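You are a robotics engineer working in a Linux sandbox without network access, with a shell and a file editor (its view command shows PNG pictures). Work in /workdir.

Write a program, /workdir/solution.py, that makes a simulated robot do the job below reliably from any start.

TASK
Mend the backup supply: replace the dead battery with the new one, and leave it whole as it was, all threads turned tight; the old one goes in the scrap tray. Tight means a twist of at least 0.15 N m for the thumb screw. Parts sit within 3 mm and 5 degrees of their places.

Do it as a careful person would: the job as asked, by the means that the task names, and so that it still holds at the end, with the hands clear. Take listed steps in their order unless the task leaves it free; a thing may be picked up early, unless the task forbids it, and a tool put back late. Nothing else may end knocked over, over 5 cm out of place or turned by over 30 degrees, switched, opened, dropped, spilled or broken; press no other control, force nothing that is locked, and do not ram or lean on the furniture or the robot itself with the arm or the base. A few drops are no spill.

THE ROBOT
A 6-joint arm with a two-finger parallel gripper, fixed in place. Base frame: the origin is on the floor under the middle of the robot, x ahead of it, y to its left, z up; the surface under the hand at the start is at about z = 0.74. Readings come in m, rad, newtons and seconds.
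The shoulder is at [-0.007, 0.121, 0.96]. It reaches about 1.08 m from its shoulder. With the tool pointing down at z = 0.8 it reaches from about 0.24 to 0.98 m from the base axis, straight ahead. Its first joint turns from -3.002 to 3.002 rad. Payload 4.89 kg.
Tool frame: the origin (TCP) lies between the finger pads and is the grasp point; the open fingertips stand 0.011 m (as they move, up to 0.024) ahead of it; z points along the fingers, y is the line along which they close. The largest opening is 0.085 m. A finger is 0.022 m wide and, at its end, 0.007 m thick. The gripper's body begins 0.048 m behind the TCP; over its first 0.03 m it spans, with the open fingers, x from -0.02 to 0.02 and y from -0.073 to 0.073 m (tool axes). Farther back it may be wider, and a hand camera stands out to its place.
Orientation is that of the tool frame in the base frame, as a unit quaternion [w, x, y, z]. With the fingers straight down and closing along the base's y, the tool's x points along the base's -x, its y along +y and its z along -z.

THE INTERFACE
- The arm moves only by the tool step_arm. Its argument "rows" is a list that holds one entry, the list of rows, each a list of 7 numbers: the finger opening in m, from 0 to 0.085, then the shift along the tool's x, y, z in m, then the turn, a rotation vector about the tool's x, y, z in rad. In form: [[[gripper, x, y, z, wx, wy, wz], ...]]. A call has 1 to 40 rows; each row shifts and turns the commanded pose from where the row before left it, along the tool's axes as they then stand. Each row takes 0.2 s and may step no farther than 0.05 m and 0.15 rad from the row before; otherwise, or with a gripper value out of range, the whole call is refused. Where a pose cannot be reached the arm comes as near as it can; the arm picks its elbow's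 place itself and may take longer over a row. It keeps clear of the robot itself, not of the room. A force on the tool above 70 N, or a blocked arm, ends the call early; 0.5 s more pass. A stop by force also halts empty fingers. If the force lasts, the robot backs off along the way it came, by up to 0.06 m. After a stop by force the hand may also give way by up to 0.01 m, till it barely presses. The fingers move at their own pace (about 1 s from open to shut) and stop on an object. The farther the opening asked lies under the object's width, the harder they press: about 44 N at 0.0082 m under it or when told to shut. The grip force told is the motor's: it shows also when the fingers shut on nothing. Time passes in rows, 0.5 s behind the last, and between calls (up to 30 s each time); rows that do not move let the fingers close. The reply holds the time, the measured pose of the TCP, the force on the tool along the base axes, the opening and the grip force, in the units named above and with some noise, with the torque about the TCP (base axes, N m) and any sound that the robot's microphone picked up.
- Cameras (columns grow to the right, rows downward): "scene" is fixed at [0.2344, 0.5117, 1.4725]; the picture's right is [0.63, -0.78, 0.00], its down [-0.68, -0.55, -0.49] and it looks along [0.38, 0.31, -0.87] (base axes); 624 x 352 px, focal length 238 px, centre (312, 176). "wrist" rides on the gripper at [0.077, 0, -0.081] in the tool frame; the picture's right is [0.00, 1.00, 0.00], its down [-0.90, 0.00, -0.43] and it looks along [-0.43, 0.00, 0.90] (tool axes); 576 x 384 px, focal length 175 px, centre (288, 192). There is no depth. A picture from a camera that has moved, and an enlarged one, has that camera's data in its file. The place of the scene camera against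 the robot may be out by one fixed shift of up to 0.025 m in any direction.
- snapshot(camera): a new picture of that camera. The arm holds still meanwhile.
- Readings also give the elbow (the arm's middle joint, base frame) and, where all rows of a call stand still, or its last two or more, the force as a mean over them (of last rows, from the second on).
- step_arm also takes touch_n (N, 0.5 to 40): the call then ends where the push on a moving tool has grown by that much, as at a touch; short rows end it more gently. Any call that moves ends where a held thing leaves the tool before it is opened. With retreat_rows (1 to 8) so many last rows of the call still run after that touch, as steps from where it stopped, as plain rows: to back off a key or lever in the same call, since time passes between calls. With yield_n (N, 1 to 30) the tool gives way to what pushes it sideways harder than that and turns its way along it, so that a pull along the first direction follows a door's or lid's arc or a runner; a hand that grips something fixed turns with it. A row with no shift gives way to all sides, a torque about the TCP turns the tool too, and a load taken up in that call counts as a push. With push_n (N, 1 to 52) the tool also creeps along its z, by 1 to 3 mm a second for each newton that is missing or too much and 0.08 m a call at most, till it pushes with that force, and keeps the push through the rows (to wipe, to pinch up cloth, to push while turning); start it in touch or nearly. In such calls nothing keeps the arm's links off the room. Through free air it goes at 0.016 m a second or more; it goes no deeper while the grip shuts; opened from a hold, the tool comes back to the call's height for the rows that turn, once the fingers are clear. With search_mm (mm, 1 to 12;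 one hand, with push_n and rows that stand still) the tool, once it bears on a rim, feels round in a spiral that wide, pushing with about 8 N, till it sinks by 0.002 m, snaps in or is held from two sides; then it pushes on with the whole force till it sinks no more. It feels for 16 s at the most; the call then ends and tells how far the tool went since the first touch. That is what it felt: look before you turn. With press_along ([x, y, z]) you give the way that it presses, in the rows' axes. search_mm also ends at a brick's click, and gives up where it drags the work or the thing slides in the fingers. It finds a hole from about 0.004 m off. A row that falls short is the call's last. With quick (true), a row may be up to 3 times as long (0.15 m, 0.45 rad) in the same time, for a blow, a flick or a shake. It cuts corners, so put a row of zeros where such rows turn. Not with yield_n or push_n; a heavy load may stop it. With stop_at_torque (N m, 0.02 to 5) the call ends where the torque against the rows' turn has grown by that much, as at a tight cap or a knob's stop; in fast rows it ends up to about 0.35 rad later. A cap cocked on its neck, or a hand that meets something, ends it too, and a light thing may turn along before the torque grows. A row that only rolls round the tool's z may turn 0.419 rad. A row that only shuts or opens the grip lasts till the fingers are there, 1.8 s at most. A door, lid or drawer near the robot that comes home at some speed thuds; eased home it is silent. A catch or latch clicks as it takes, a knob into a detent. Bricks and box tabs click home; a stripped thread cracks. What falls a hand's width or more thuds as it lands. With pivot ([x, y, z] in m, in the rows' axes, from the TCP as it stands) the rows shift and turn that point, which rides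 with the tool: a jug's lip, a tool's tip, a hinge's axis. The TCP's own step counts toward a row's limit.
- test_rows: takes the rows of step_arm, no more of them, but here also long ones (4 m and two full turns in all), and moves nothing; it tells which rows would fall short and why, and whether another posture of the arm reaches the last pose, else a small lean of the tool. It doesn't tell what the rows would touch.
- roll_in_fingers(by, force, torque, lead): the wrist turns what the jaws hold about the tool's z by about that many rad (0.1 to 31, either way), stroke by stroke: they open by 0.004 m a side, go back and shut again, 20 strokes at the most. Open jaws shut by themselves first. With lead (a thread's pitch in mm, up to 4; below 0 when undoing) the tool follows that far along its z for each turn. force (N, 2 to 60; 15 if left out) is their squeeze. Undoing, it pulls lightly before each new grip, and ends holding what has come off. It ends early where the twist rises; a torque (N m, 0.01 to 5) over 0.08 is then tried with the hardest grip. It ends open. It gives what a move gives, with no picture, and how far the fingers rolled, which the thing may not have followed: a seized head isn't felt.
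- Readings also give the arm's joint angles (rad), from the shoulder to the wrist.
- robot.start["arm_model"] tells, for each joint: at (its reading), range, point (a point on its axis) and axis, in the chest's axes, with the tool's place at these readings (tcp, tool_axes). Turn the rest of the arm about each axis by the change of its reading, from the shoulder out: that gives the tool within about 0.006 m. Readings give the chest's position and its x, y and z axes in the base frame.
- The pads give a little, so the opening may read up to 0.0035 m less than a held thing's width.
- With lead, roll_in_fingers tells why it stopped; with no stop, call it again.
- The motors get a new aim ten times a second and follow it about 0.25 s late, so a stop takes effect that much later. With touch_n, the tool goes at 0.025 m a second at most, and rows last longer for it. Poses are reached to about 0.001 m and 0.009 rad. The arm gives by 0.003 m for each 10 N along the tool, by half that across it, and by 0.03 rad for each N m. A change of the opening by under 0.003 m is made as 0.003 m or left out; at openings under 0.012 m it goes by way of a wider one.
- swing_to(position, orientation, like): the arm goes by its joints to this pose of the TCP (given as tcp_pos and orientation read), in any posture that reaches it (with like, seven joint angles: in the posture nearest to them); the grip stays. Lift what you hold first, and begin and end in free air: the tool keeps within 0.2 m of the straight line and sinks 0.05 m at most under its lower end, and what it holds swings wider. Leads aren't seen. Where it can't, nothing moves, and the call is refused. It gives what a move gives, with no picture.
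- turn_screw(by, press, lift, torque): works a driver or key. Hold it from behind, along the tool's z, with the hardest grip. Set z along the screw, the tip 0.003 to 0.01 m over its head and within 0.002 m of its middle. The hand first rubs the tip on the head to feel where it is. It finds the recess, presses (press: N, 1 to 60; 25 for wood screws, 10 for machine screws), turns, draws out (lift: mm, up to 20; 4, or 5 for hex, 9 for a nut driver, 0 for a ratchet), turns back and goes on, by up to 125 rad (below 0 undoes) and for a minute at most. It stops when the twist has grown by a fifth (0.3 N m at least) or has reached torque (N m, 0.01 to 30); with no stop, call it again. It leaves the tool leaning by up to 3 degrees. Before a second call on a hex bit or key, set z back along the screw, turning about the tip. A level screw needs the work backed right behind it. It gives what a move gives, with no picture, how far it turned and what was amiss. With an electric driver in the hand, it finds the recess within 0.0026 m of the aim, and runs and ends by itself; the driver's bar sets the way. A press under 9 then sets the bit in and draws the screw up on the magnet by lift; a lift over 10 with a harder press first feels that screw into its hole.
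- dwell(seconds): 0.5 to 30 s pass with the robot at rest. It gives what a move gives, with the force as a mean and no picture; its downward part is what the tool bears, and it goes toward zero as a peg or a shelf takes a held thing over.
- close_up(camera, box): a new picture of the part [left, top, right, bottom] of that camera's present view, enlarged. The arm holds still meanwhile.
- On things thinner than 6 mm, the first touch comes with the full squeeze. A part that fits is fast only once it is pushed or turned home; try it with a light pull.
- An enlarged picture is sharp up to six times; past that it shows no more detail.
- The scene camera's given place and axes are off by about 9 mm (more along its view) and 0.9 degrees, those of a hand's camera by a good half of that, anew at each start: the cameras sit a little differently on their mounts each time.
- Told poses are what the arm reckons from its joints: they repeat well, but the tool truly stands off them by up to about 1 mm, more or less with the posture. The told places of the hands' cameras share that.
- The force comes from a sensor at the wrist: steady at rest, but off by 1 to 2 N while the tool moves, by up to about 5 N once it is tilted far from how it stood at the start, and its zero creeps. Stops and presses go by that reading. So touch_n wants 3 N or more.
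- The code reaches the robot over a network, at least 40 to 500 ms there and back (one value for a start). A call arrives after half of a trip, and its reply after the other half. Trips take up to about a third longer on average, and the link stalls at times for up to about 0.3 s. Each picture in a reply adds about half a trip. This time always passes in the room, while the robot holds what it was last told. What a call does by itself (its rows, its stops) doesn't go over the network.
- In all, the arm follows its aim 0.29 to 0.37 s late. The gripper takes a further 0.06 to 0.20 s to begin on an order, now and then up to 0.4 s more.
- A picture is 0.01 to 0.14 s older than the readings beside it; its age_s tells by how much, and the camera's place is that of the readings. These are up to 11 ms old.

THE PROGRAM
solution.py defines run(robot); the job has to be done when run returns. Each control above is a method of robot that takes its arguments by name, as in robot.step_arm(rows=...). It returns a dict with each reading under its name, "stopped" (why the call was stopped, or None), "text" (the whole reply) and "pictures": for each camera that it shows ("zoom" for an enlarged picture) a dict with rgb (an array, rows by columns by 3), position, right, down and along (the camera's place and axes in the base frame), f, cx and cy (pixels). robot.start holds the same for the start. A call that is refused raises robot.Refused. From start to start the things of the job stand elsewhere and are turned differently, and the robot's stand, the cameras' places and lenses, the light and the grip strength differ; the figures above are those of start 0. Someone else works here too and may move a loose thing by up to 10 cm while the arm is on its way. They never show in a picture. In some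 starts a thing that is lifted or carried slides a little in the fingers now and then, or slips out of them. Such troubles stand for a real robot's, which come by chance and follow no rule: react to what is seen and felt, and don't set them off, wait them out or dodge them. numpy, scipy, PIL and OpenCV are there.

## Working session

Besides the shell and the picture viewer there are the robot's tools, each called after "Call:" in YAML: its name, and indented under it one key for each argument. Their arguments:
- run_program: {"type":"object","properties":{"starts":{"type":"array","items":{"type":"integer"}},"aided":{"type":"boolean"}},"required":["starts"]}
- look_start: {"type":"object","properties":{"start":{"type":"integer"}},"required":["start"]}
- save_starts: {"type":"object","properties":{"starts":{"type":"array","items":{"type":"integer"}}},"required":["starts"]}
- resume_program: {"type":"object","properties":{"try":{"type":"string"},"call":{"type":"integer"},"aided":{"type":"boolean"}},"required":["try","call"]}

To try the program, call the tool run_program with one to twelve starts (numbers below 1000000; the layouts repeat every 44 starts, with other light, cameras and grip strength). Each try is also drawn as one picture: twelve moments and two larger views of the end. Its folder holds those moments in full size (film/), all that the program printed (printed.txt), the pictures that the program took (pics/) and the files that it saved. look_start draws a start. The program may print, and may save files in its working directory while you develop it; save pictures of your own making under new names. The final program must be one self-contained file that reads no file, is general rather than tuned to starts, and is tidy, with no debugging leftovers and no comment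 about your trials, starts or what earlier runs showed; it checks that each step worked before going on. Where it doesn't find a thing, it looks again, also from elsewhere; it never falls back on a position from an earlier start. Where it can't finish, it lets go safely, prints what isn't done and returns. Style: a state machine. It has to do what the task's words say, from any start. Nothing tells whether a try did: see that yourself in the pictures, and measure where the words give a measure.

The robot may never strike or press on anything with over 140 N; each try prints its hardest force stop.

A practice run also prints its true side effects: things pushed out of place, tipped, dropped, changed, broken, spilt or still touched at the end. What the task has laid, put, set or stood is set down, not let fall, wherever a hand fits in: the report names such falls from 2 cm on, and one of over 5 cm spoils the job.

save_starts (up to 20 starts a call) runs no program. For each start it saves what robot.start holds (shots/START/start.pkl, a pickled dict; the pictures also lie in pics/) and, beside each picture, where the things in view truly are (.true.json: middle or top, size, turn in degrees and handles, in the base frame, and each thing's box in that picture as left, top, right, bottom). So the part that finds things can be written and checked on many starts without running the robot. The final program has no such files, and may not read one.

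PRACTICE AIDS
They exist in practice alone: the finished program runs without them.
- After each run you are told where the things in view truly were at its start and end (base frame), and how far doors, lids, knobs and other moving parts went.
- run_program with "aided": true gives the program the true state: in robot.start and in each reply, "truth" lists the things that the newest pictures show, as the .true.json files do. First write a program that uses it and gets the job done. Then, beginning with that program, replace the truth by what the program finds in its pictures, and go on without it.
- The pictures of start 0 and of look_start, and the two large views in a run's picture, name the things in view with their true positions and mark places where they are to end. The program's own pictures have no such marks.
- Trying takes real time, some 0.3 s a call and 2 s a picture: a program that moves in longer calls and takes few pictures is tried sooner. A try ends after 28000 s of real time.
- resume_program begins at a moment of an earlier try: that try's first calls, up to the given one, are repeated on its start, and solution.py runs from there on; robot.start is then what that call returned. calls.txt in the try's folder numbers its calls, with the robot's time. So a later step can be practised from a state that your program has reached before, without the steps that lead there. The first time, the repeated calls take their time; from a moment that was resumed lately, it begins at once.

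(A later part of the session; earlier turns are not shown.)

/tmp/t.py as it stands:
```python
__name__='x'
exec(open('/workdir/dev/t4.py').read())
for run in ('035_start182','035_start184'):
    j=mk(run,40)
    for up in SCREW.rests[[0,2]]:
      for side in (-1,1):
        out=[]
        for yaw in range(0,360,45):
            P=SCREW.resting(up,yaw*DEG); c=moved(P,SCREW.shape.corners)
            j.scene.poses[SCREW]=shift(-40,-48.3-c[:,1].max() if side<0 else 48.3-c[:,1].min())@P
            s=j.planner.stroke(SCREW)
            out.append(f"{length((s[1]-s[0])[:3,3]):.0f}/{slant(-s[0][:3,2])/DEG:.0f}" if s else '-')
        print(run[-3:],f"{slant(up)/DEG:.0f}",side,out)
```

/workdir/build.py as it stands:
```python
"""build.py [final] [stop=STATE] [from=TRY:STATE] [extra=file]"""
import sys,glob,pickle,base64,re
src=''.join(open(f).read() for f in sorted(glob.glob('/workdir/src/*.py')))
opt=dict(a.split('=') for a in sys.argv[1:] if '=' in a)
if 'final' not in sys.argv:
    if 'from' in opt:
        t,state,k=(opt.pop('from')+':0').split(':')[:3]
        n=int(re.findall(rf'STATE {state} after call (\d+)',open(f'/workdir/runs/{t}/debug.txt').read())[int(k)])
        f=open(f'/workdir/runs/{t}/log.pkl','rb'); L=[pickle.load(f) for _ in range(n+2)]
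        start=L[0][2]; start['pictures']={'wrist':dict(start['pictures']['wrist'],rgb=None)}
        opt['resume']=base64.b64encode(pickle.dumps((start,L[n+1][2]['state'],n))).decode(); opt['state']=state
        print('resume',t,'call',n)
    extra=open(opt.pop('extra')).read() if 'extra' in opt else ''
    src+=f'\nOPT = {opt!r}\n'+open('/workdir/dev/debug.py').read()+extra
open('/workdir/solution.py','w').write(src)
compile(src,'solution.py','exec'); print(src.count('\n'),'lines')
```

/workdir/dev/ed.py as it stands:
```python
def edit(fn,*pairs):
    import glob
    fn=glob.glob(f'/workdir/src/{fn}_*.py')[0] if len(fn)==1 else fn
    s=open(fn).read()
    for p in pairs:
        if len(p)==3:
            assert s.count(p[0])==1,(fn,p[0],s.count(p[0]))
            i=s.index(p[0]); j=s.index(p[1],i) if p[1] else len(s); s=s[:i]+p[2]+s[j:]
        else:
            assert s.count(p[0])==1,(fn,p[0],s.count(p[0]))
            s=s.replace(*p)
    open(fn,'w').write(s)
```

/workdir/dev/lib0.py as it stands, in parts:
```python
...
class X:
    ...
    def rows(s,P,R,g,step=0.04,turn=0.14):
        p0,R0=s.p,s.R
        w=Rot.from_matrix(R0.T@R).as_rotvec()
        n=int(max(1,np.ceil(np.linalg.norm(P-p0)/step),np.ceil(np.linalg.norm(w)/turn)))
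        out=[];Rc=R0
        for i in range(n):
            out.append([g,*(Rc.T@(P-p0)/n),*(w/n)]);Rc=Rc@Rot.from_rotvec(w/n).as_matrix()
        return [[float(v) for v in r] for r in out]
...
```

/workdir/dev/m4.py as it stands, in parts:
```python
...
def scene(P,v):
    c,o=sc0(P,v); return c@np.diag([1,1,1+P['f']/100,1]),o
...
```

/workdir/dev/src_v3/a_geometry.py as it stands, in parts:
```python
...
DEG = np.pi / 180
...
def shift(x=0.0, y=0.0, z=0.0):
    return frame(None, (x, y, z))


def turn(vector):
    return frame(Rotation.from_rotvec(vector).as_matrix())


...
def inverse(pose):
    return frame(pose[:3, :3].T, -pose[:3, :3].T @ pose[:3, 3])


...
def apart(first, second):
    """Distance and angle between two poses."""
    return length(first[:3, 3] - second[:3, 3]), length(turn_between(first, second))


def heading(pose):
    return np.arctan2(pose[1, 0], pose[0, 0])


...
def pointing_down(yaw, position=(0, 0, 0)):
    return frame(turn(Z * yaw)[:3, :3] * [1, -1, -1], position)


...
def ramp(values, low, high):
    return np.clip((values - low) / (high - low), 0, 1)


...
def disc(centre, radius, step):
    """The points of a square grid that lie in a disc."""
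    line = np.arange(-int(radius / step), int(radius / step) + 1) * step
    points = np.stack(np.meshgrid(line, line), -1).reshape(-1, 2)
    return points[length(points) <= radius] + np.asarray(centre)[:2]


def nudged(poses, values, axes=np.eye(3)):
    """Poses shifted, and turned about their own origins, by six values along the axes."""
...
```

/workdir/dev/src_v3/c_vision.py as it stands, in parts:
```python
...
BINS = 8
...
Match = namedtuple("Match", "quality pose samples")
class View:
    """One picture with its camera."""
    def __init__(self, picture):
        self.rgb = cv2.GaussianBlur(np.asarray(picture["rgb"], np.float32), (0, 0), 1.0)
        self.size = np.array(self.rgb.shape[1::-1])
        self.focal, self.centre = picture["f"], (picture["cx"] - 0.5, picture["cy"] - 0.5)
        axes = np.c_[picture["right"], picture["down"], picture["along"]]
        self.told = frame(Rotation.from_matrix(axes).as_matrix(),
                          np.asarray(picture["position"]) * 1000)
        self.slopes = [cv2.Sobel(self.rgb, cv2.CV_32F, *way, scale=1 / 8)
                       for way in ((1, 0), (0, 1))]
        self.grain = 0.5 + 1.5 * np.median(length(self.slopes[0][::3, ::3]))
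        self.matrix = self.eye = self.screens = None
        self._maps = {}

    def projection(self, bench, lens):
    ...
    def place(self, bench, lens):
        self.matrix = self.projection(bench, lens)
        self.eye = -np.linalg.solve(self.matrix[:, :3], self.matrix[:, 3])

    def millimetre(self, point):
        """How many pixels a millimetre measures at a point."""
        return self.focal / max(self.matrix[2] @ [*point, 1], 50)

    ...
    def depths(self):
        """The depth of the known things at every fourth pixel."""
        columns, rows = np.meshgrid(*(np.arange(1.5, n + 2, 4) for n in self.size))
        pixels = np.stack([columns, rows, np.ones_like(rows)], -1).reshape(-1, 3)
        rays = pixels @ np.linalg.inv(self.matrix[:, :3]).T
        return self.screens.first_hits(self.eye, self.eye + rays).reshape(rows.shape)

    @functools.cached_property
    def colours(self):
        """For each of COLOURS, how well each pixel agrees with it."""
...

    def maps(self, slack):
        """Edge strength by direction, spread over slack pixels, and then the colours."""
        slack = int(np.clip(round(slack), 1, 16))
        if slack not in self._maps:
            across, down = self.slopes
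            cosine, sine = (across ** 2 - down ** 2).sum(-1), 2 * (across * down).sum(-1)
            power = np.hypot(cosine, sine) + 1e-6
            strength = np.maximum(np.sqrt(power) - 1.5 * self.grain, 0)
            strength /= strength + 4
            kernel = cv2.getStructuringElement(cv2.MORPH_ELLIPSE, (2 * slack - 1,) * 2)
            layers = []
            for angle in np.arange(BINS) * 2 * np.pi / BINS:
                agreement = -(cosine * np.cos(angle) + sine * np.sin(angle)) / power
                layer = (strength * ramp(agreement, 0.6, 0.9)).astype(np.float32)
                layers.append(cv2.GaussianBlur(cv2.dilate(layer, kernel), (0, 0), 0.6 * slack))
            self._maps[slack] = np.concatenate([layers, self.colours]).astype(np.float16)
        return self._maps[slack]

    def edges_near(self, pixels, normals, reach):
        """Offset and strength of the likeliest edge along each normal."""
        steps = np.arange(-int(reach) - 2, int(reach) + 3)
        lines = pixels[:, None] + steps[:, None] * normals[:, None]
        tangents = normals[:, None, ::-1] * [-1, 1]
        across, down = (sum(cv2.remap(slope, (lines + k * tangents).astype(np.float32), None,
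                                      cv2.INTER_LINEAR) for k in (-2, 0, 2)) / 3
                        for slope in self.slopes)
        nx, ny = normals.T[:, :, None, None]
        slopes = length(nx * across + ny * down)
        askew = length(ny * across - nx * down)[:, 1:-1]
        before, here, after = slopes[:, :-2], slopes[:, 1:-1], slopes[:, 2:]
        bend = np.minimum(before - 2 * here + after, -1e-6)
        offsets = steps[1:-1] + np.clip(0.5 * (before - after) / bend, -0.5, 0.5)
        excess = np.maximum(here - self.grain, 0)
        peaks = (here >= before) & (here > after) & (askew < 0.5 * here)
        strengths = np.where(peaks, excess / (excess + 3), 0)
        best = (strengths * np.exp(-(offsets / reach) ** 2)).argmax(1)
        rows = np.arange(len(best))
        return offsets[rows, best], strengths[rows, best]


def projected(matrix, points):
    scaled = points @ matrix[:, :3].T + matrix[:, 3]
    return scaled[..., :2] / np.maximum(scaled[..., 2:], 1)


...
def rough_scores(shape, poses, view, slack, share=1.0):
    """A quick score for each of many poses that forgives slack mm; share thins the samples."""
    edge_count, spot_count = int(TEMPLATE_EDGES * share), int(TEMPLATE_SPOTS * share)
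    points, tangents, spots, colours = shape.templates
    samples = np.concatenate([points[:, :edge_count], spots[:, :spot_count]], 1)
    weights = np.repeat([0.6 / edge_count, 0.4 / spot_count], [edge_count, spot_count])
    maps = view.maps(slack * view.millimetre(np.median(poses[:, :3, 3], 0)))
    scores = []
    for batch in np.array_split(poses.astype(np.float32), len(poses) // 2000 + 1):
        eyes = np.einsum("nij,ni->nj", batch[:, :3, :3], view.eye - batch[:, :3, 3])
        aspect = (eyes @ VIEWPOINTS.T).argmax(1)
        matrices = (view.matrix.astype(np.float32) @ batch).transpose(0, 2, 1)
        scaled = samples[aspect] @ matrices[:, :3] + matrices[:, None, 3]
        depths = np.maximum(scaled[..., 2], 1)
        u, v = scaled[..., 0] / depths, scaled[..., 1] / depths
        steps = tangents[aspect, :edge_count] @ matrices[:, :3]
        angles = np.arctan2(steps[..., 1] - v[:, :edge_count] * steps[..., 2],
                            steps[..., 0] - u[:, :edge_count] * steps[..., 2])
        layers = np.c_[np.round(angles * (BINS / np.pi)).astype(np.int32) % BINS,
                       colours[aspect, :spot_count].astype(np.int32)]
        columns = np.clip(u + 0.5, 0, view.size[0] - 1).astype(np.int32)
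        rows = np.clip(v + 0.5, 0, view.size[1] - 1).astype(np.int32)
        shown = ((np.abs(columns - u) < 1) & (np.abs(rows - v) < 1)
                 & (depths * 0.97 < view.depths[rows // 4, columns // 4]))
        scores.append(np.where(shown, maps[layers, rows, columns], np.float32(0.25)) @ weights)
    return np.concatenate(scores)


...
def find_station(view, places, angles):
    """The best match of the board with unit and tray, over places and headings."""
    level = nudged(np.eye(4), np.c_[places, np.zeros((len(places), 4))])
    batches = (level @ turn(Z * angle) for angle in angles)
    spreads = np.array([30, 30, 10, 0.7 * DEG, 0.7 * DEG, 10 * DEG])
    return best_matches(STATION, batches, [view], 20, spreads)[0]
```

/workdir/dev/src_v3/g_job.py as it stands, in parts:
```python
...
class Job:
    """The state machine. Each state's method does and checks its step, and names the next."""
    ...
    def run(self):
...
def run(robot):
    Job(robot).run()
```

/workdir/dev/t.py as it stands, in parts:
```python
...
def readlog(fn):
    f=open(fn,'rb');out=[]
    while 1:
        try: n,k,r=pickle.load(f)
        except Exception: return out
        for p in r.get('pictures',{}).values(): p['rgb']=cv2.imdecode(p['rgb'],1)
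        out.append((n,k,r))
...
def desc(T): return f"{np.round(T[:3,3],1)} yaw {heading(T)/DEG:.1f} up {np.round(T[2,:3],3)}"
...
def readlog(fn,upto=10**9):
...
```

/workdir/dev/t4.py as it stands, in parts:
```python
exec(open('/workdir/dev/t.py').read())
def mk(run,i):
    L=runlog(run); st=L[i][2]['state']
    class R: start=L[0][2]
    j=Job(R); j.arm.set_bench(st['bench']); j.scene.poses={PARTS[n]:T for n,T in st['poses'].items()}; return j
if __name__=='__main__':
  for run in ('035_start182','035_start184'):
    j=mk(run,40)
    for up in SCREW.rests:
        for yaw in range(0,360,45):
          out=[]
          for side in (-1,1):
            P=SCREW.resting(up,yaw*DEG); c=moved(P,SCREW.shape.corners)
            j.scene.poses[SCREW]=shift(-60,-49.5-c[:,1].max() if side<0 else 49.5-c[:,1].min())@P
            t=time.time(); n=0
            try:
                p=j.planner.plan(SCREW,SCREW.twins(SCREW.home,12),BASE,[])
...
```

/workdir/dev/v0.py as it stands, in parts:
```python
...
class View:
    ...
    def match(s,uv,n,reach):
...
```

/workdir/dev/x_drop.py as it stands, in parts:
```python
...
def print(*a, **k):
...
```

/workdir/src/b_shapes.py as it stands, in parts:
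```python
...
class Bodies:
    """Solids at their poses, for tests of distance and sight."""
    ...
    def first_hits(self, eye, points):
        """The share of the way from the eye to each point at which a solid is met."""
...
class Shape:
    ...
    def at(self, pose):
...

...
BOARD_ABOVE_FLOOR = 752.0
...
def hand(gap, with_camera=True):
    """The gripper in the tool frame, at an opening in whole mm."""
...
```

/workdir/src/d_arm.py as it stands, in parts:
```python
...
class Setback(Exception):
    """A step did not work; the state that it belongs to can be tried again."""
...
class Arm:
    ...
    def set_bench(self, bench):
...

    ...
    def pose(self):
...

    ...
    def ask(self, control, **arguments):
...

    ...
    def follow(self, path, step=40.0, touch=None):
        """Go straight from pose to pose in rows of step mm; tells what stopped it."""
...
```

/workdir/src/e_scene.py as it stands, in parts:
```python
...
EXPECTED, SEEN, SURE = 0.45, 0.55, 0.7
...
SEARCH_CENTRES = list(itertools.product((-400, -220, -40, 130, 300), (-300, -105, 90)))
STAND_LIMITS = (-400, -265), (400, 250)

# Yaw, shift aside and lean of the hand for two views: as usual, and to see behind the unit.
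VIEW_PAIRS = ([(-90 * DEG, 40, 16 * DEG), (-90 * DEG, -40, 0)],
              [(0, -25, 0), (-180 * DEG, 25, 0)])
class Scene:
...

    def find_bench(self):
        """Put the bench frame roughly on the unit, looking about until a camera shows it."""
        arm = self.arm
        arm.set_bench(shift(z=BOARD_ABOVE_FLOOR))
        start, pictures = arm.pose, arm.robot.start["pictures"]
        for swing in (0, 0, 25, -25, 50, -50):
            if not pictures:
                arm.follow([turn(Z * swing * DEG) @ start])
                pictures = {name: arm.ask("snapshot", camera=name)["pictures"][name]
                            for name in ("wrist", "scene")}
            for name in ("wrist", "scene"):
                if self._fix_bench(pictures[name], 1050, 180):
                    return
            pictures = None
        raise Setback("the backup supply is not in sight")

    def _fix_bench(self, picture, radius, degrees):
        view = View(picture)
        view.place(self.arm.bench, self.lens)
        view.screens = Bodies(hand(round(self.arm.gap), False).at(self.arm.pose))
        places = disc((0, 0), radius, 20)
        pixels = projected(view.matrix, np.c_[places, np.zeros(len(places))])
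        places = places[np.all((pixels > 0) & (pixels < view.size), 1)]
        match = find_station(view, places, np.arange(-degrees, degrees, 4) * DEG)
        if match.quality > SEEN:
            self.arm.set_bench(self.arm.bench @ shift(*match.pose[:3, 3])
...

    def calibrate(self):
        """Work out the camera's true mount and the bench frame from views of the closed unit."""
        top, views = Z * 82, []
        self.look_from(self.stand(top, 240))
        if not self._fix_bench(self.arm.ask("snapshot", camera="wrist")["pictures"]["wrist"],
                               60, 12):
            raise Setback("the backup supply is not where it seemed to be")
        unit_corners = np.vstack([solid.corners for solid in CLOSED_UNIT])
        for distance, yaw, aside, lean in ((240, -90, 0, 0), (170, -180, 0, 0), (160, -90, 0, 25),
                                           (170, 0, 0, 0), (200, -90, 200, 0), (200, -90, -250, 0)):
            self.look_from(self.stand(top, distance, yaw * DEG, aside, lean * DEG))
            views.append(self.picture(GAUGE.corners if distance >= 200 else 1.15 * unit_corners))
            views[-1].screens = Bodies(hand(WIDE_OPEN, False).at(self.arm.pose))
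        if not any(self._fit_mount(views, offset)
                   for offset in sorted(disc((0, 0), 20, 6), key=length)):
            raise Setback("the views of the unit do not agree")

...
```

```bash
cd /workdir && for s in 221 234 243 240 250; do echo $s $(ls runs/044_start$s/pics | grep png | head -17 | sed 's/.png//' | tr '\n' ' '); done; for s in 221 223 225 228 231 234 237 243 240 246 249 250; do echo $s $(for f in $(ls runs/044_start$s/pics/*.png | head -16); do stat -c %z $f | cut -c15-19; done | tr '\n' ' '); done
```

```text
221 000_scene 000_wrist 003_wrist 005_zoom 010_zoom 013_zoom 015_zoom 018_zoom 020_zoom 023_zoom 025_zoom 028_zoom 030_zoom
234 000_scene 000_wrist 006_wrist 009_zoom 011_zoom 014_zoom 017_zoom 019_zoom 024_zoom 026_zoom 029_zoom 032_zoom 034_zoom
243 000_scene 000_wrist 002_wrist 005_zoom 007_zoom 010_zoom 012_zoom 015_zoom 017_zoom 020_zoom 022_zoom 025_zoom 027_zoom
240 000_scene 000_wrist 003_wrist 005_zoom 008_zoom 010_zoom 013_zoom 015_zoom 018_zoom 020_zoom 023_zoom 026_zoom 028_zoom 031_zoom 048_zoom 050_zoom 057_zoom
250 000_scene 000_wrist 002_wrist 005_zoom 008_zoom 010_zoom 013_zoom 015_zoom 018_zoom 020_zoom 023_zoom 026_zoom 028_zoom 031_zoom 048_zoom 050_zoom 056_zoom
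221 45:19 45:19 45:29 45:32 45:41 45:48 45:55 46:00 46:07 46:15 46:18 46:58 47:02
223 44:44 44:44 44:59 45:03 45:10 45:16 45:23 45:30 45:36 45:42 45:47 46:00 46:04
225 45:18 45:18 45:30 45:34 45:42 45:49 45:56 46:03 46:12 46:20 46:25 47:04 47:08
228 44:44 44:44 44:59 45:03 45:09 45:20 45:26 45:32 45:39 45:44 45:48 46:03 46:07
231 44:43 44:43 44:57 45:02 45:10 45:16 45:21 45:27 45:33 45:38 45:43 45:56 46:01
234 44:43 44:43 45:04 45:09 45:15 45:21 45:27 45:33 45:43 45:48 45:53 46:09 46:14
237 45:17 45:17 45:28 45:31 45:36 45:44 45:50 45:56 46:03 46:10 46:15 46:54 46:58
243 45:18 45:18 45:27 45:30 45:35 45:43 45:49 45:55 46:01 46:06 46:10 46:47 46:51
240 45:58 45:58 46:08 46:13 46:20 46:26 46:33 46:40 46:46 46:54 46:58 48:07 56:44 59:36 05:42 05:56
246 46:03 46:03 46:17 46:22 46:34 46:42 46:49 46:57 47:03 47:14 47:19 56:46 56:53 00:06 06:26 06:40
249 45:58 45:58 46:08 46:13 46:20 46:27 46:35 46:42 46:49 46:56 47:00 48:10 56:44 59:36 05:49 06:03
250 46:01 46:01 46:12 46:18 46:25 46:32 46:39 46:46 46:52 46:59 47:03 48:14 56:44 59:37 05:42 05:55
```

```bash
cd /workdir && python - <<'E'
exec(open('dev/ed.py').read())
edit('c',("""        pixels = np.stack([columns, rows, np.ones_like(rows)], -1).reshape(-1, 3)
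        rays = pixels @ np.linalg.inv(self.matrix[:, :3]).T
        return self.screens.first_hits(self.eye, self.eye + rays).reshape(rows.shape)
""","""        pixels = np.stack([columns, rows, np.ones_like(rows)], -1)
        rays = pixels @ np.linalg.inv(self.matrix[:, :3]).T
        return np.array([self.screens.first_hits(self.eye, self.eye + row) for row in rays])
"""))
E
cat > /tmp/mem2.py <<'E'
import sys,tracemalloc
src=open('/workdir/dev/mem.py').read()
a,b=src.split('try: run(R')
exec(a)
peaks={}
def hook(owner,name):
    f=owner[name] if isinstance(owner,dict) else getattr(owner,name)
    def g(*a,**k):
        c=tracemalloc.get_traced_memory()[0]; tracemalloc.reset_peak(); r=f(*a,**k)
        p=tracemalloc.get_traced_memory()[1]; o=peaks.get(name,(0,0)); peaks[name]=(max(o[0],(p-c)>>20),max(o[1],c>>20)); return r
    owner.__setitem__(name,g) if isinstance(owner,dict) else setattr(owner,name,g)
for o,n in ((Bodies,'first_hits'),(Bodies,'heights'),(View,'maps'),(Planner,'free_place'),(Bodies,'headroom'),(Bodies,'distances'),(globals(),'rough_scores')): hook(o,n)
tracemalloc.start()
exec('try: run(R'+b)
print(peaks)
E
(python dev/mem.py 042_start193 60 > /tmp/a.txt &) ; python /tmp/mem2.py 042_start193 45 | tail -2; cat /tmp/a.txt
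```

```text
[391, 393] 92.242187967
{'distances': (0, 271), 'first_hits': (1, 271), 'maps': (37, 271), 'rough_scores': (32, 271), 'heights': (38, 271), 'headroom': (27, 113), 'free_place': (58, 24)}
import [85, 85]
0 step_arm 4.4s [114, 170]
19 step_arm 6.7s [228, 228]
23 step_arm 36.0s [389, 389]
25 step_arm 1.9s [390, 390]
37 step_arm 1.6s [391, 391]
end at 61 step_arm step_arm
[389, 391] 56.182975162
```

```bash
cd /workdir && python - <<'E'
exec(open('dev/ed.py').read())
edit('c',("        self._maps = {}\n",""),
("    def maps(self, slack):","    def edges_near",'''    @functools.lru_cache(maxsize=10)
    def maps(self, slack):
        """Edge strength by direction, spread over slack pixels, and then the colours."""
        across, down = self.slopes
        cosine, sine = (across ** 2 - down ** 2).sum(-1), 2 * (across * down).sum(-1)
        power = np.hypot(cosine, sine) + 1e-6
        strength = np.maximum(np.sqrt(power) - 1.5 * self.grain, 0)
        strength /= strength + 4
        kernel = cv2.getStructuringElement(cv2.MORPH_ELLIPSE, (2 * slack - 1,) * 2)
        layers = []
        for angle in np.arange(BINS) * 2 * np.pi / BINS:
            agreement = -(cosine * np.cos(angle) + sine * np.sin(angle)) / power
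            layer = (strength * ramp(agreement, 0.6, 0.9)).astype(np.float32)
            layers.append(cv2.GaussianBlur(cv2.dilate(layer, kernel), (0, 0), 0.6 * slack))
        return np.array([*layers, *self.colours], np.float16)

'''),
("""    maps = view.maps(slack * view.millimetre(np.median(poses[:, :3, 3], 0)))
""","""    pixels = slack * view.millimetre(np.median(poses[:, :3, 3], 0))
    maps = view.maps(int(np.clip(round(pixels), 1, 16)))
"""))
E
(python dev/mem.py 042_start194 60 > /tmp/a.txt &) ; python dev/mem.py 042_start193 70; cat /tmp/a.txt
```

```text
import [85, 85]
0 step_arm 7.4s [153, 158]
19 step_arm 7.6s [230, 266]
23 step_arm 59.6s [258, 266]
25 step_arm 3.6s [246, 266]
37 step_arm 3.2s [267, 308]
50 step_arm 1.1s [277, 308]
60 step_arm 1.3s [277, 308]
64 step_arm 33.5s [296, 308]
66 step_arm 1.0s [296, 308]
68 step_arm 1.3s [310, 310]
70 step_arm 1.3s [310, 310]
end at 71 step_arm step_arm
[308, 310] 126.526617225
import [85, 85]
0 step_arm 3.5s [152, 156]
2 step_arm 1.2s [172, 191]
14 step_arm 1.3s [183, 266]
18 step_arm 8.4s [224, 266]
22 step_arm 56.9s [259, 266]
24 step_arm 2.4s [260, 266]
37 step_arm 2.2s [271, 303]
end at 39 close_up step_arm
[269, 303] 77.072462752
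```

```bash
cd /workdir && cp dev/src_v2/c_vision.py src/c_vision.py && python - <<'E'
exec(open('dev/ed.py').read())
edit('c',("""        pixels = np.stack([columns, rows, np.ones_like(rows)], -1).reshape(-1, 3)
        rays = pixels @ np.linalg.inv(self.matrix[:, :3]).T
        return self.screens.first_hits(self.eye, self.eye + rays).reshape(rows.shape)
""","""        pixels = np.stack([columns, rows, np.ones_like(rows)], -1)
        rays = pixels @ np.linalg.inv(self.matrix[:, :3]).T
        return np.array([self.screens.first_hits(self.eye, self.eye + row) for row in rays])
"""),
("Edge strength by direction, spread over slack pixels, and then the colours.","Edge strength from 0 to 255 by direction, spread over slack pixels."),
("np.concatenate([layers, self.colours]).astype(np.float16)","np.rint(255 * np.array(layers)).astype(np.uint8)"),
("""        layers = np.c_[np.round(angles * (BINS / np.pi)).astype(np.int32) % BINS,
                       colours[aspect, :spot_count].astype(np.int32)]
""","""        ways = np.round(angles * (BINS / np.pi)).astype(np.int32) % BINS
        hues = colours[aspect, :spot_count].astype(np.int32)
"""),
("""        scores.append(np.where(shown, maps[layers, rows, columns], np.float32(0.25)) @ weights)
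""","""        found = np.c_[maps[ways, rows[:, :edge_count], columns[:, :edge_count]] / np.float32(255),
                      view.colours[hues, rows[:, edge_count:], columns[:, edge_count:]]]
        scores.append(np.where(shown, found, np.float32(0.25)) @ weights)
"""))
E
(python dev/mem.py 042_start194 60 > /tmp/a.txt &) ; python dev/mem.py 042_start193 70; cat /tmp/a.txt; python build.py final;  awk 'length>100' solution.py
```

```text
import [85, 85]
0 step_arm 4.8s [127, 151]
Setback while trying to find the supply and the new battery: the backup supply is not where it seemed to be.
2 step_arm 11.4s [133, 155]
end at 4 close_up snapshot
[131, 155] 17.103905858
import [85, 85]
0 step_arm 3.9s [142, 154]
end at 2 snapshot step_arm
[139, 154] 4.831864206
1805 lines
```

```bash
cd /workdir && cat > /tmp/c.py <<'E'
import sys
exec(open('/workdir/dev/t.py').read())
if sys.argv[1]=='old': exec(open('/workdir/dev/src_v2/c_vision.py').read())
_fs=find_station
def find_station(*a):
    m=_fs(*a); print(f'q{m.quality:.2f}',desc(m.pose)[:34],end=' | '); return m
for run in sorted(glob.glob('/workdir/runs/04[23]*')):
    L=readlog(run+'/log.pkl',8)
    class R: start=L[0][2]
    j=Job(R); print(run[-3:],end=' '); j.scene.find_bench()
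    i=next(i for i,x in enumerate(L) if x[0]=='snapshot'); j.arm.reading=L[i-1][2]
    print(j.scene._fix_bench(L[i][2]['pictures']['wrist'],60,12),flush=True)
E
(python /tmp/c.py old > /tmp/a.txt &); python /tmp/c.py new; sleep 8; echo; cat /tmp/a.txt
```

```text
193 q0.57 [631.6 570.9 -14. ] yaw 134.4 up [ | q0.31 [13.6  1.4  7.2] yaw 0.5 up [0.    | False
194 q0.85 [532.  564.8  -4.9] yaw -44.5 up [ | q0.82 [-0.4  2.1  1.7] yaw -0.4 up [ 0.0 | True
195 q0.86 [569.9 537.2   7.9] yaw -44.6 up [ | q0.80 [ 0.8 -4.  -5.3] yaw -0.3 up [-0.0 | True
196 q0.72 [572.3 537.  -10.3] yaw -44.6 up [ | q0.79 [-3.9 -3.8  0.9] yaw -0.1 up [-0.  | True
197 q0.77 [535.4 507.   -9.3] yaw -44.8 up [ | q0.80 [-4.9 -8.7 -5.9] yaw -0.4 up [-0.0 | True
198 q0.76 [533.  492.7   1.5] yaw -45.0 up [ | q0.83 [-0.2  2.4 -2.2] yaw 0.1 up [0.    | True
199 q0.75 [421.7 537.6  -5.7] yaw -44.6 up [ | q0.81 [ 2.4 -4.3 -0.9] yaw -0.1 up [-0.0 | True
200 q0.83 [637.  534.3   0.4] yaw -44.2 up [ | q0.85 [ 2.1 -2.3 -3.1] yaw -0.5 up [-0.0 | True
201 q0.79 [561.3 605.2  -0.9] yaw -45.4 up [ | q0.81 [ 1.4 -5.3  0.3] yaw 0.1 up [-0.01 | True
202 q0.76 [529.9 422.9  -0.8] yaw -45.0 up [ | q0.81 [-0.7  0.6 -0.4] yaw -0.0 up [0.   | True
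203 q0.85 [494.  530.3 -11.8] yaw -44.7 up [ | q0.78 [ 2.8 -1.4  2.5] yaw -0.0 up [ 0.  | True
204 q0.84 [502.3 673.7   7.7] yaw -44.3 up [ | q0.79 [-3.1 -1.7 -1.9] yaw -0.8 up [-0.0 | True
205 q0.73 [568.8 529.8  -5.8] yaw -45.3 up [ | q0.80 [-1.4  0.4  0.2] yaw -0.0 up [ 0.  | True
206 q0.83 [560.3 531.9   1.1] yaw -45.6 up [ | q0.82 [ 4.1 -5.   1.6] yaw 0.2 up [-0.01 | True
207 q0.77 [463.3 631.9   8.4] yaw -44.9 up [ | q0.78 [ 0.6  1.8 -1.3] yaw -0.0 up [0.01 | True
220 q0.75 [422.4 601.1   7.2] yaw -44.9 up [ | q0.83 [ 1.6  0.1 -4. ] yaw -0.2 up [0.   | True

193 q0.58 [596.2 559.6  -0.3] yaw -44.8 up [ | q0.82 [ 3.1 11.1 -6.7] yaw -0.3 up [-0.0 | True
194 q0.82 [533.6 566.1  -7.2] yaw -45.0 up [ | q0.82 [-0.7  0.2  4. ] yaw 0.2 up [0.01  | True
195 q0.88 [571.7 538.8   8.4] yaw -44.6 up [ | q0.82 [ 0.5 -6.7 -5.5] yaw -0.3 up [-0.0 | True
196 q0.71 [572.  537.   -8.9] yaw -44.9 up [ | q0.79 [-3.6 -3.6 -0.5] yaw 0.2 up [-0.   | True
197 q0.79 [536.1 507.4 -10.3] yaw -45.1 up [ | q0.81 [-5.1 -9.5 -4.8] yaw -0.0 up [-0.0 | True
198 q0.77 [533.3 493.3   1.5] yaw -45.1 up [ | q0.83 [ 0.   1.8 -2.2] yaw 0.2 up [0.    | True
199 q0.74 [421.4 537.9  -5.6] yaw -44.6 up [ | q0.81 [ 2.9 -4.3 -1. ] yaw -0.0 up [-0.0 | True
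200 q0.77 [636.5 532.8   0.1] yaw -44.8 up [ | q0.85 [ 1.5 -0.9 -2.8] yaw 0.1 up [-0.01 | True
201 q0.79 [561.2 605.3  -0.8] yaw -45.4 up [ | q0.80 [ 1.6 -5.3  0.2] yaw 0.2 up [-0.01 | True
202 q0.77 [529.8 423.1  -0.6] yaw -45.1 up [ | q0.81 [-0.5  0.7 -0.6] yaw -0.0 up [0. 0 | True
203 q0.84 [493.7 530.2 -11.6] yaw -44.7 up [ | q0.78 [ 3.  -1.1  2.3] yaw -0.0 up [ 0.  | True
204 q0.86 [502.5 675.9   7.7] yaw -44.9 up [ | q0.79 [-1.7 -3.3 -1.9] yaw -0.1 up [-0.0 | True
205 q0.72 [568.7 529.8  -6.2] yaw -45.5 up [ | q0.80 [-1.4  0.6  0.6] yaw 0.2 up [ 0.   | True
206 q0.83 [560.2 531.5   1. ] yaw -45.5 up [ | q0.81 [ 4.2 -4.6  1.6] yaw 0.1 up [-0.01 | True
207 q0.76 [463.7 631.5   8.2] yaw -44.7 up [ | q0.78 [ 0.2  1.8 -1.1] yaw -0.3 up [0.   | True
220 q0.72 [423.7 600.7   3.3] yaw -45.5 up [ | q0.83 [ 0.4 -0.6 -0.1] yaw 0.5 up [0.    | True
```

```bash
cd /workdir && ls shots | wc -l && ls runs | sed 's/.*start//' | sort -nu | wc -l && cat runs/044_start240/pics/000_wrist.json | head -c 600; cat > dev/t6.py <<'E'
import sys,os
exec(open('/workdir/dev/t.py').read())
D={}
for d in sorted(glob.glob('/workdir/runs/*')):
    if os.path.exists(d+'/pics/000_scene.png'): D.setdefault(int(d.split('start')[-1].split('_')[0]),d)
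for d in glob.glob('/workdir/shots/*'): D[int(d.split('/')[-1])]=d
def pic(d,c):
    f=glob.glob(d+f'/pics/*{c}.png'); f=sorted(f)[0]; j=json.load(open(f[:-3]+'json')); j['rgb']=np.array(Image.open(f).convert('RGB')); return j
S0=pickle.load(open('/workdir/shots/0/start.pkl','rb'))
class R: start=S0
j=Job(R)
if __name__=='__main__':
  for n in sorted(D)[int(sys.argv[1])::2]:
    out=[]
    for c in ('wrist','scene'):
        v=View(pic(D[n],c)); v.place(j.arm.bench,np.zeros(7))
        if c=='wrist': tool=inverse(j.arm.bench)@v.told@inverse(j.scene.mount)
        v.screens=Bodies(hand(85,False).at(tool))
        places=disc((0,0),1050,20); px=projected(v.matrix,np.c_[places,np.zeros(len(places))]); places=places[np.all((px>0)&(px<v.size),1)]
        m=find_station(v,places,np.arange(-180,180,4)*DEG); out.append(m)
    print(n,n%44,*[f'{m.quality:.2f} {heading(m.pose)/DEG:.0f}' for m in out],f'{apart(out[0].pose,out[1].pose)[0]:.0f}',np.round(tool[:3,3]),flush=True)
E
(timeout 560 python dev/t6.py 0 > /tmp/a.txt 2>&1 &); timeout 560 python dev/t6.py 1 > /tmp/b.txt 2>&1; sleep 5; echo; cat /tmp/a.txt /tmp/b.txt | wc -l; cat /tmp/a.txt /tmp/b.txt | sort -k3 -n | head -24; echo; cat /tmp/a.txt /tmp/b.txt | awk '$7>60' | sort -k5 -n | tail -12
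```

```text
20
131
{"position": [0.2912, 0.2573, 1.088], "right": [-0.0014, 1.0, -0.0006], "down": [0.9039, 0.0016, 0.4278], "along": [0.4278, 0.0001, -0.9039], "f": 175.3, "cx": 288.0, "cy": 192.0, "age_s": 0.083}
109
145 13 0.27 -134 0.77 -45 363 [ 13. 449. 253.]
181 5 0.42 -135 0.55 -45 360 [ 43. 465. 286.]
143 11 0.59 -48 0.80 -45 52 [560.  29. 282.]
183 7 0.61 -46 0.81 -44 21 [154. 589. 280.]
193 17 0.62 -45 0.74 -45 29 [ 79. 638. 270.]
141 9 0.64 -45 0.84 -45 24 [ 42. 559. 359.]
59 15 0.64 -47 0.84 -46 25 [121. 546. 344.]
17 17 0.65 -45 0.75 -45 32 [510. 357. 267.]
54 10 0.65 -45 0.77 -45 25 [520. 335. 337.]
23 23 0.67 -46 0.86 -45 36 [ 13. 567. 337.]
30 30 0.67 -45 0.86 -45 16 [364. 291. 354.]
179 3 0.68 -46 0.81 -45 5 [ 44. 595. 330.]
12 12 0.70 -45 0.75 -45 14 [228. 466. 360.]
196 20 0.70 -45 0.85 -45 36 [239. 502. 264.]
7 7 0.70 -45 0.75 -46 12 [572. 215. 311.]
136 4 0.71 -45 0.86 -45 13 [487. 383. 277.]
31 31 0.71 -45 0.79 -45 22 [336. 388. 343.]
53 9 0.71 -44 0.83 -45 20 [454. 249. 351.]
56 12 0.71 -45 0.61 -44 31 [259. 510. 265.]
98 10 0.71 -45 0.75 -45 10 [464. 420. 272.]
176 0 0.72 -45 0.88 -46 13 [532. 178. 314.]
178 2 0.72 -46 0.87 -45 35 [390. 316. 334.]
21 21 0.72 -45 0.80 -45 10 [437. 198. 354.]
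100 12 0.73 -45 0.86 -44 26 [112. 569. 362.]

181 5 0.42 -135 0.55 -45 360 [ 43. 465. 286.]
145 13 0.27 -134 0.77 -45 363 [ 13. 449. 253.]
```

```bash
cd /workdir && cat > /tmp/d.py <<'E'
__name__='x'
exec(open('/workdir/dev/t6.py').read())
rows=[]
for n in sorted(D):
    c=pic(D[n],'scene'); w=pic(D[n],'wrist'); p=np.array(c['position']); a=np.array(c['along']); h=p+a*(0.752-p[2])/a[2]
    t=View(w).told@inverse(j.scene.mount)
    rows.append([n,*h[:2]*1000,np.degrees(np.arctan2(h[1],h[0])),np.hypot(*h[:2])*1000,np.degrees(np.arctan2(t[1,3],t[0,3])),np.hypot(*t[:2,3]),t[2,3]-752,abs(heading(t))/DEG])
rows=np.array(rows); print(np.percentile(rows,[0,5,25,50,75,95,100],axis=0).round())
print(rows[np.isin(rows[:,0],[145,181,143,183,193])].round())
E
python /tmp/d.py; cat /tmp/a.txt /tmp/b.txt | awk '{m=$3>$5?$3:$5; print m,$0}' | sort -n | head -5; cat /tmp/a.txt /tmp/b.txt | sort -k5 -n | head -5
```

```text
[[    0. -1002.  -441.   -27.   194.    -2.   436.   253.   180.]
 [    6.   178.   196.    21.   458.     8.   449.   257.   180.]
 [   44.   340.   381.    35.   604.    22.   505.   276.   180.]
 [  102.   507.   485.    45.   706.    42.   559.   299.   180.]
 [  188.   633.   622.    58.   852.    64.   586.   338.   180.]
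 [  232.   934.   877.    73.  1203.    86.   630.   359.   180.]
 [  250.  8310. 24789.   117. 26145.    98.   644.   362.   180.]]
[[ 143. 4281. 2103.   26. 4770.    3.  561.  282.  180.]
 [ 145.  456.  325.   35.  560.   88.  449.  253.  180.]
 [ 181. -270.  528.  117.  593.   85.  467.  286.  180.]
 [ 183.  636.  502.   38.  810.   75.  609.  280.  180.]
 [ 193.  279.  573.   64.  638.   83.  642.  270.  180.]]
0.55 181 5 0.42 -135 0.55 -45 360 [ 43. 465. 286.]
0.71 56 12 0.71 -45 0.61 -44 31 [259. 510. 265.]
0.74 193 17 0.62 -45 0.74 -45 29 [ 79. 638. 270.]
0.74 90 2 0.73 -44 0.74 -44 26 [294. 516. 256.]
0.75 0 0 0.74 -45 0.75 -45 17 [425. 355. 319.]
181 5 0.42 -135 0.55 -45 360 [ 43. 465. 286.]
56 12 0.71 -45 0.61 -44 31 [259. 510. 265.]
133 1 0.79 -44 0.66 -43 54 [ -8. 507. 291.]
144 12 0.75 -45 0.72 -44 30 [155. 524. 269.]
24 24 0.84 -45 0.72 -46 18 [378. 229. 300.]
```

```bash
cd /workdir && python - <<'E'
exec(open('dev/ed.py').read())
edit('e',("STAND_LIMITS = (-400, -265), (400, 250)\n","""STAND_LIMITS = (-400, -265), (400, 250)
LOOKOUTS = [turn(Z * bearing * DEG) @ pointing_down(np.pi, (540, 0, 330))
            for bearing in (50, 25, 0, -25)]
"""),
("    def find_bench(self):","    def calibrate(self):",'''    def find_bench(self):
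        """Put the bench frame roughly on the unit, looking about until a camera shows it."""
        arm = self.arm
        arm.set_bench(shift(z=BOARD_ABOVE_FLOOR))
        stands = sorted([arm.pose, *LOOKOUTS], key=lambda tool: apart(tool, arm.pose))
        for rank, tool in enumerate(stands):
            arm.follow([tool])
            if self._fix_bench(["wrist", "scene"], 1050, 180, max(SURE - 0.05 * rank, SEEN)):
                return
        raise Setback("the backup supply is not in sight")

    def _fix_bench(self, cameras, radius, degrees, least):
        """Move the bench frame to the best match in new pictures, if that is good enough."""
        arm, matches = self.arm, []
        for camera in cameras:
            view = View(arm.ask("snapshot", camera=camera)["pictures"][camera])
            view.place(arm.bench, self.lens)
            view.screens = Bodies(hand(round(arm.gap), False).at(arm.pose))
            matches.append(find_station(view, radius, degrees))
        best = max(matches, key=lambda match: match.quality)
        if best.quality > least:
            arm.set_bench(arm.bench @ shift(*best.pose[:3, 3]) @ turn(Z * heading(best.pose)))
        return best.quality > least

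'''),
("""        if not self._fix_bench(self.arm.ask("snapshot", camera="wrist")["pictures"]["wrist"],
                               60, 12):
""","""        if not self._fix_bench(["wrist"], 60, 12, SEEN):
"""))
edit('c',("def find_station(","    spreads = np.array([30, 30",'''def find_station(view, radius, degrees):
    """The best match of the board with unit and tray within a radius and a turn either way."""
    places = disc((0, 0), radius, 20)
    level = nudged(np.eye(4), np.c_[places, np.zeros((len(places), 4))])
    pixels = projected(view.matrix, level[:, :3, 3])
    level = level[np.all((pixels > 0) & (pixels < view.size), 1)]
    if not len(level):
        return Match(0, None, 0)
    batches = (level @ turn(Z * angle * DEG) for angle in range(-degrees, degrees, 4))
'''))
E
python build.py stop=LOOSEN_SCREW; cat src/*.py | awk 'length>100'; (for i in $(seq 1 120); do free -m | awk '/Mem/{print $3}'; sleep 5; done > /tmp/free.txt 2>&1 &)
```

```text
1890 lines
```

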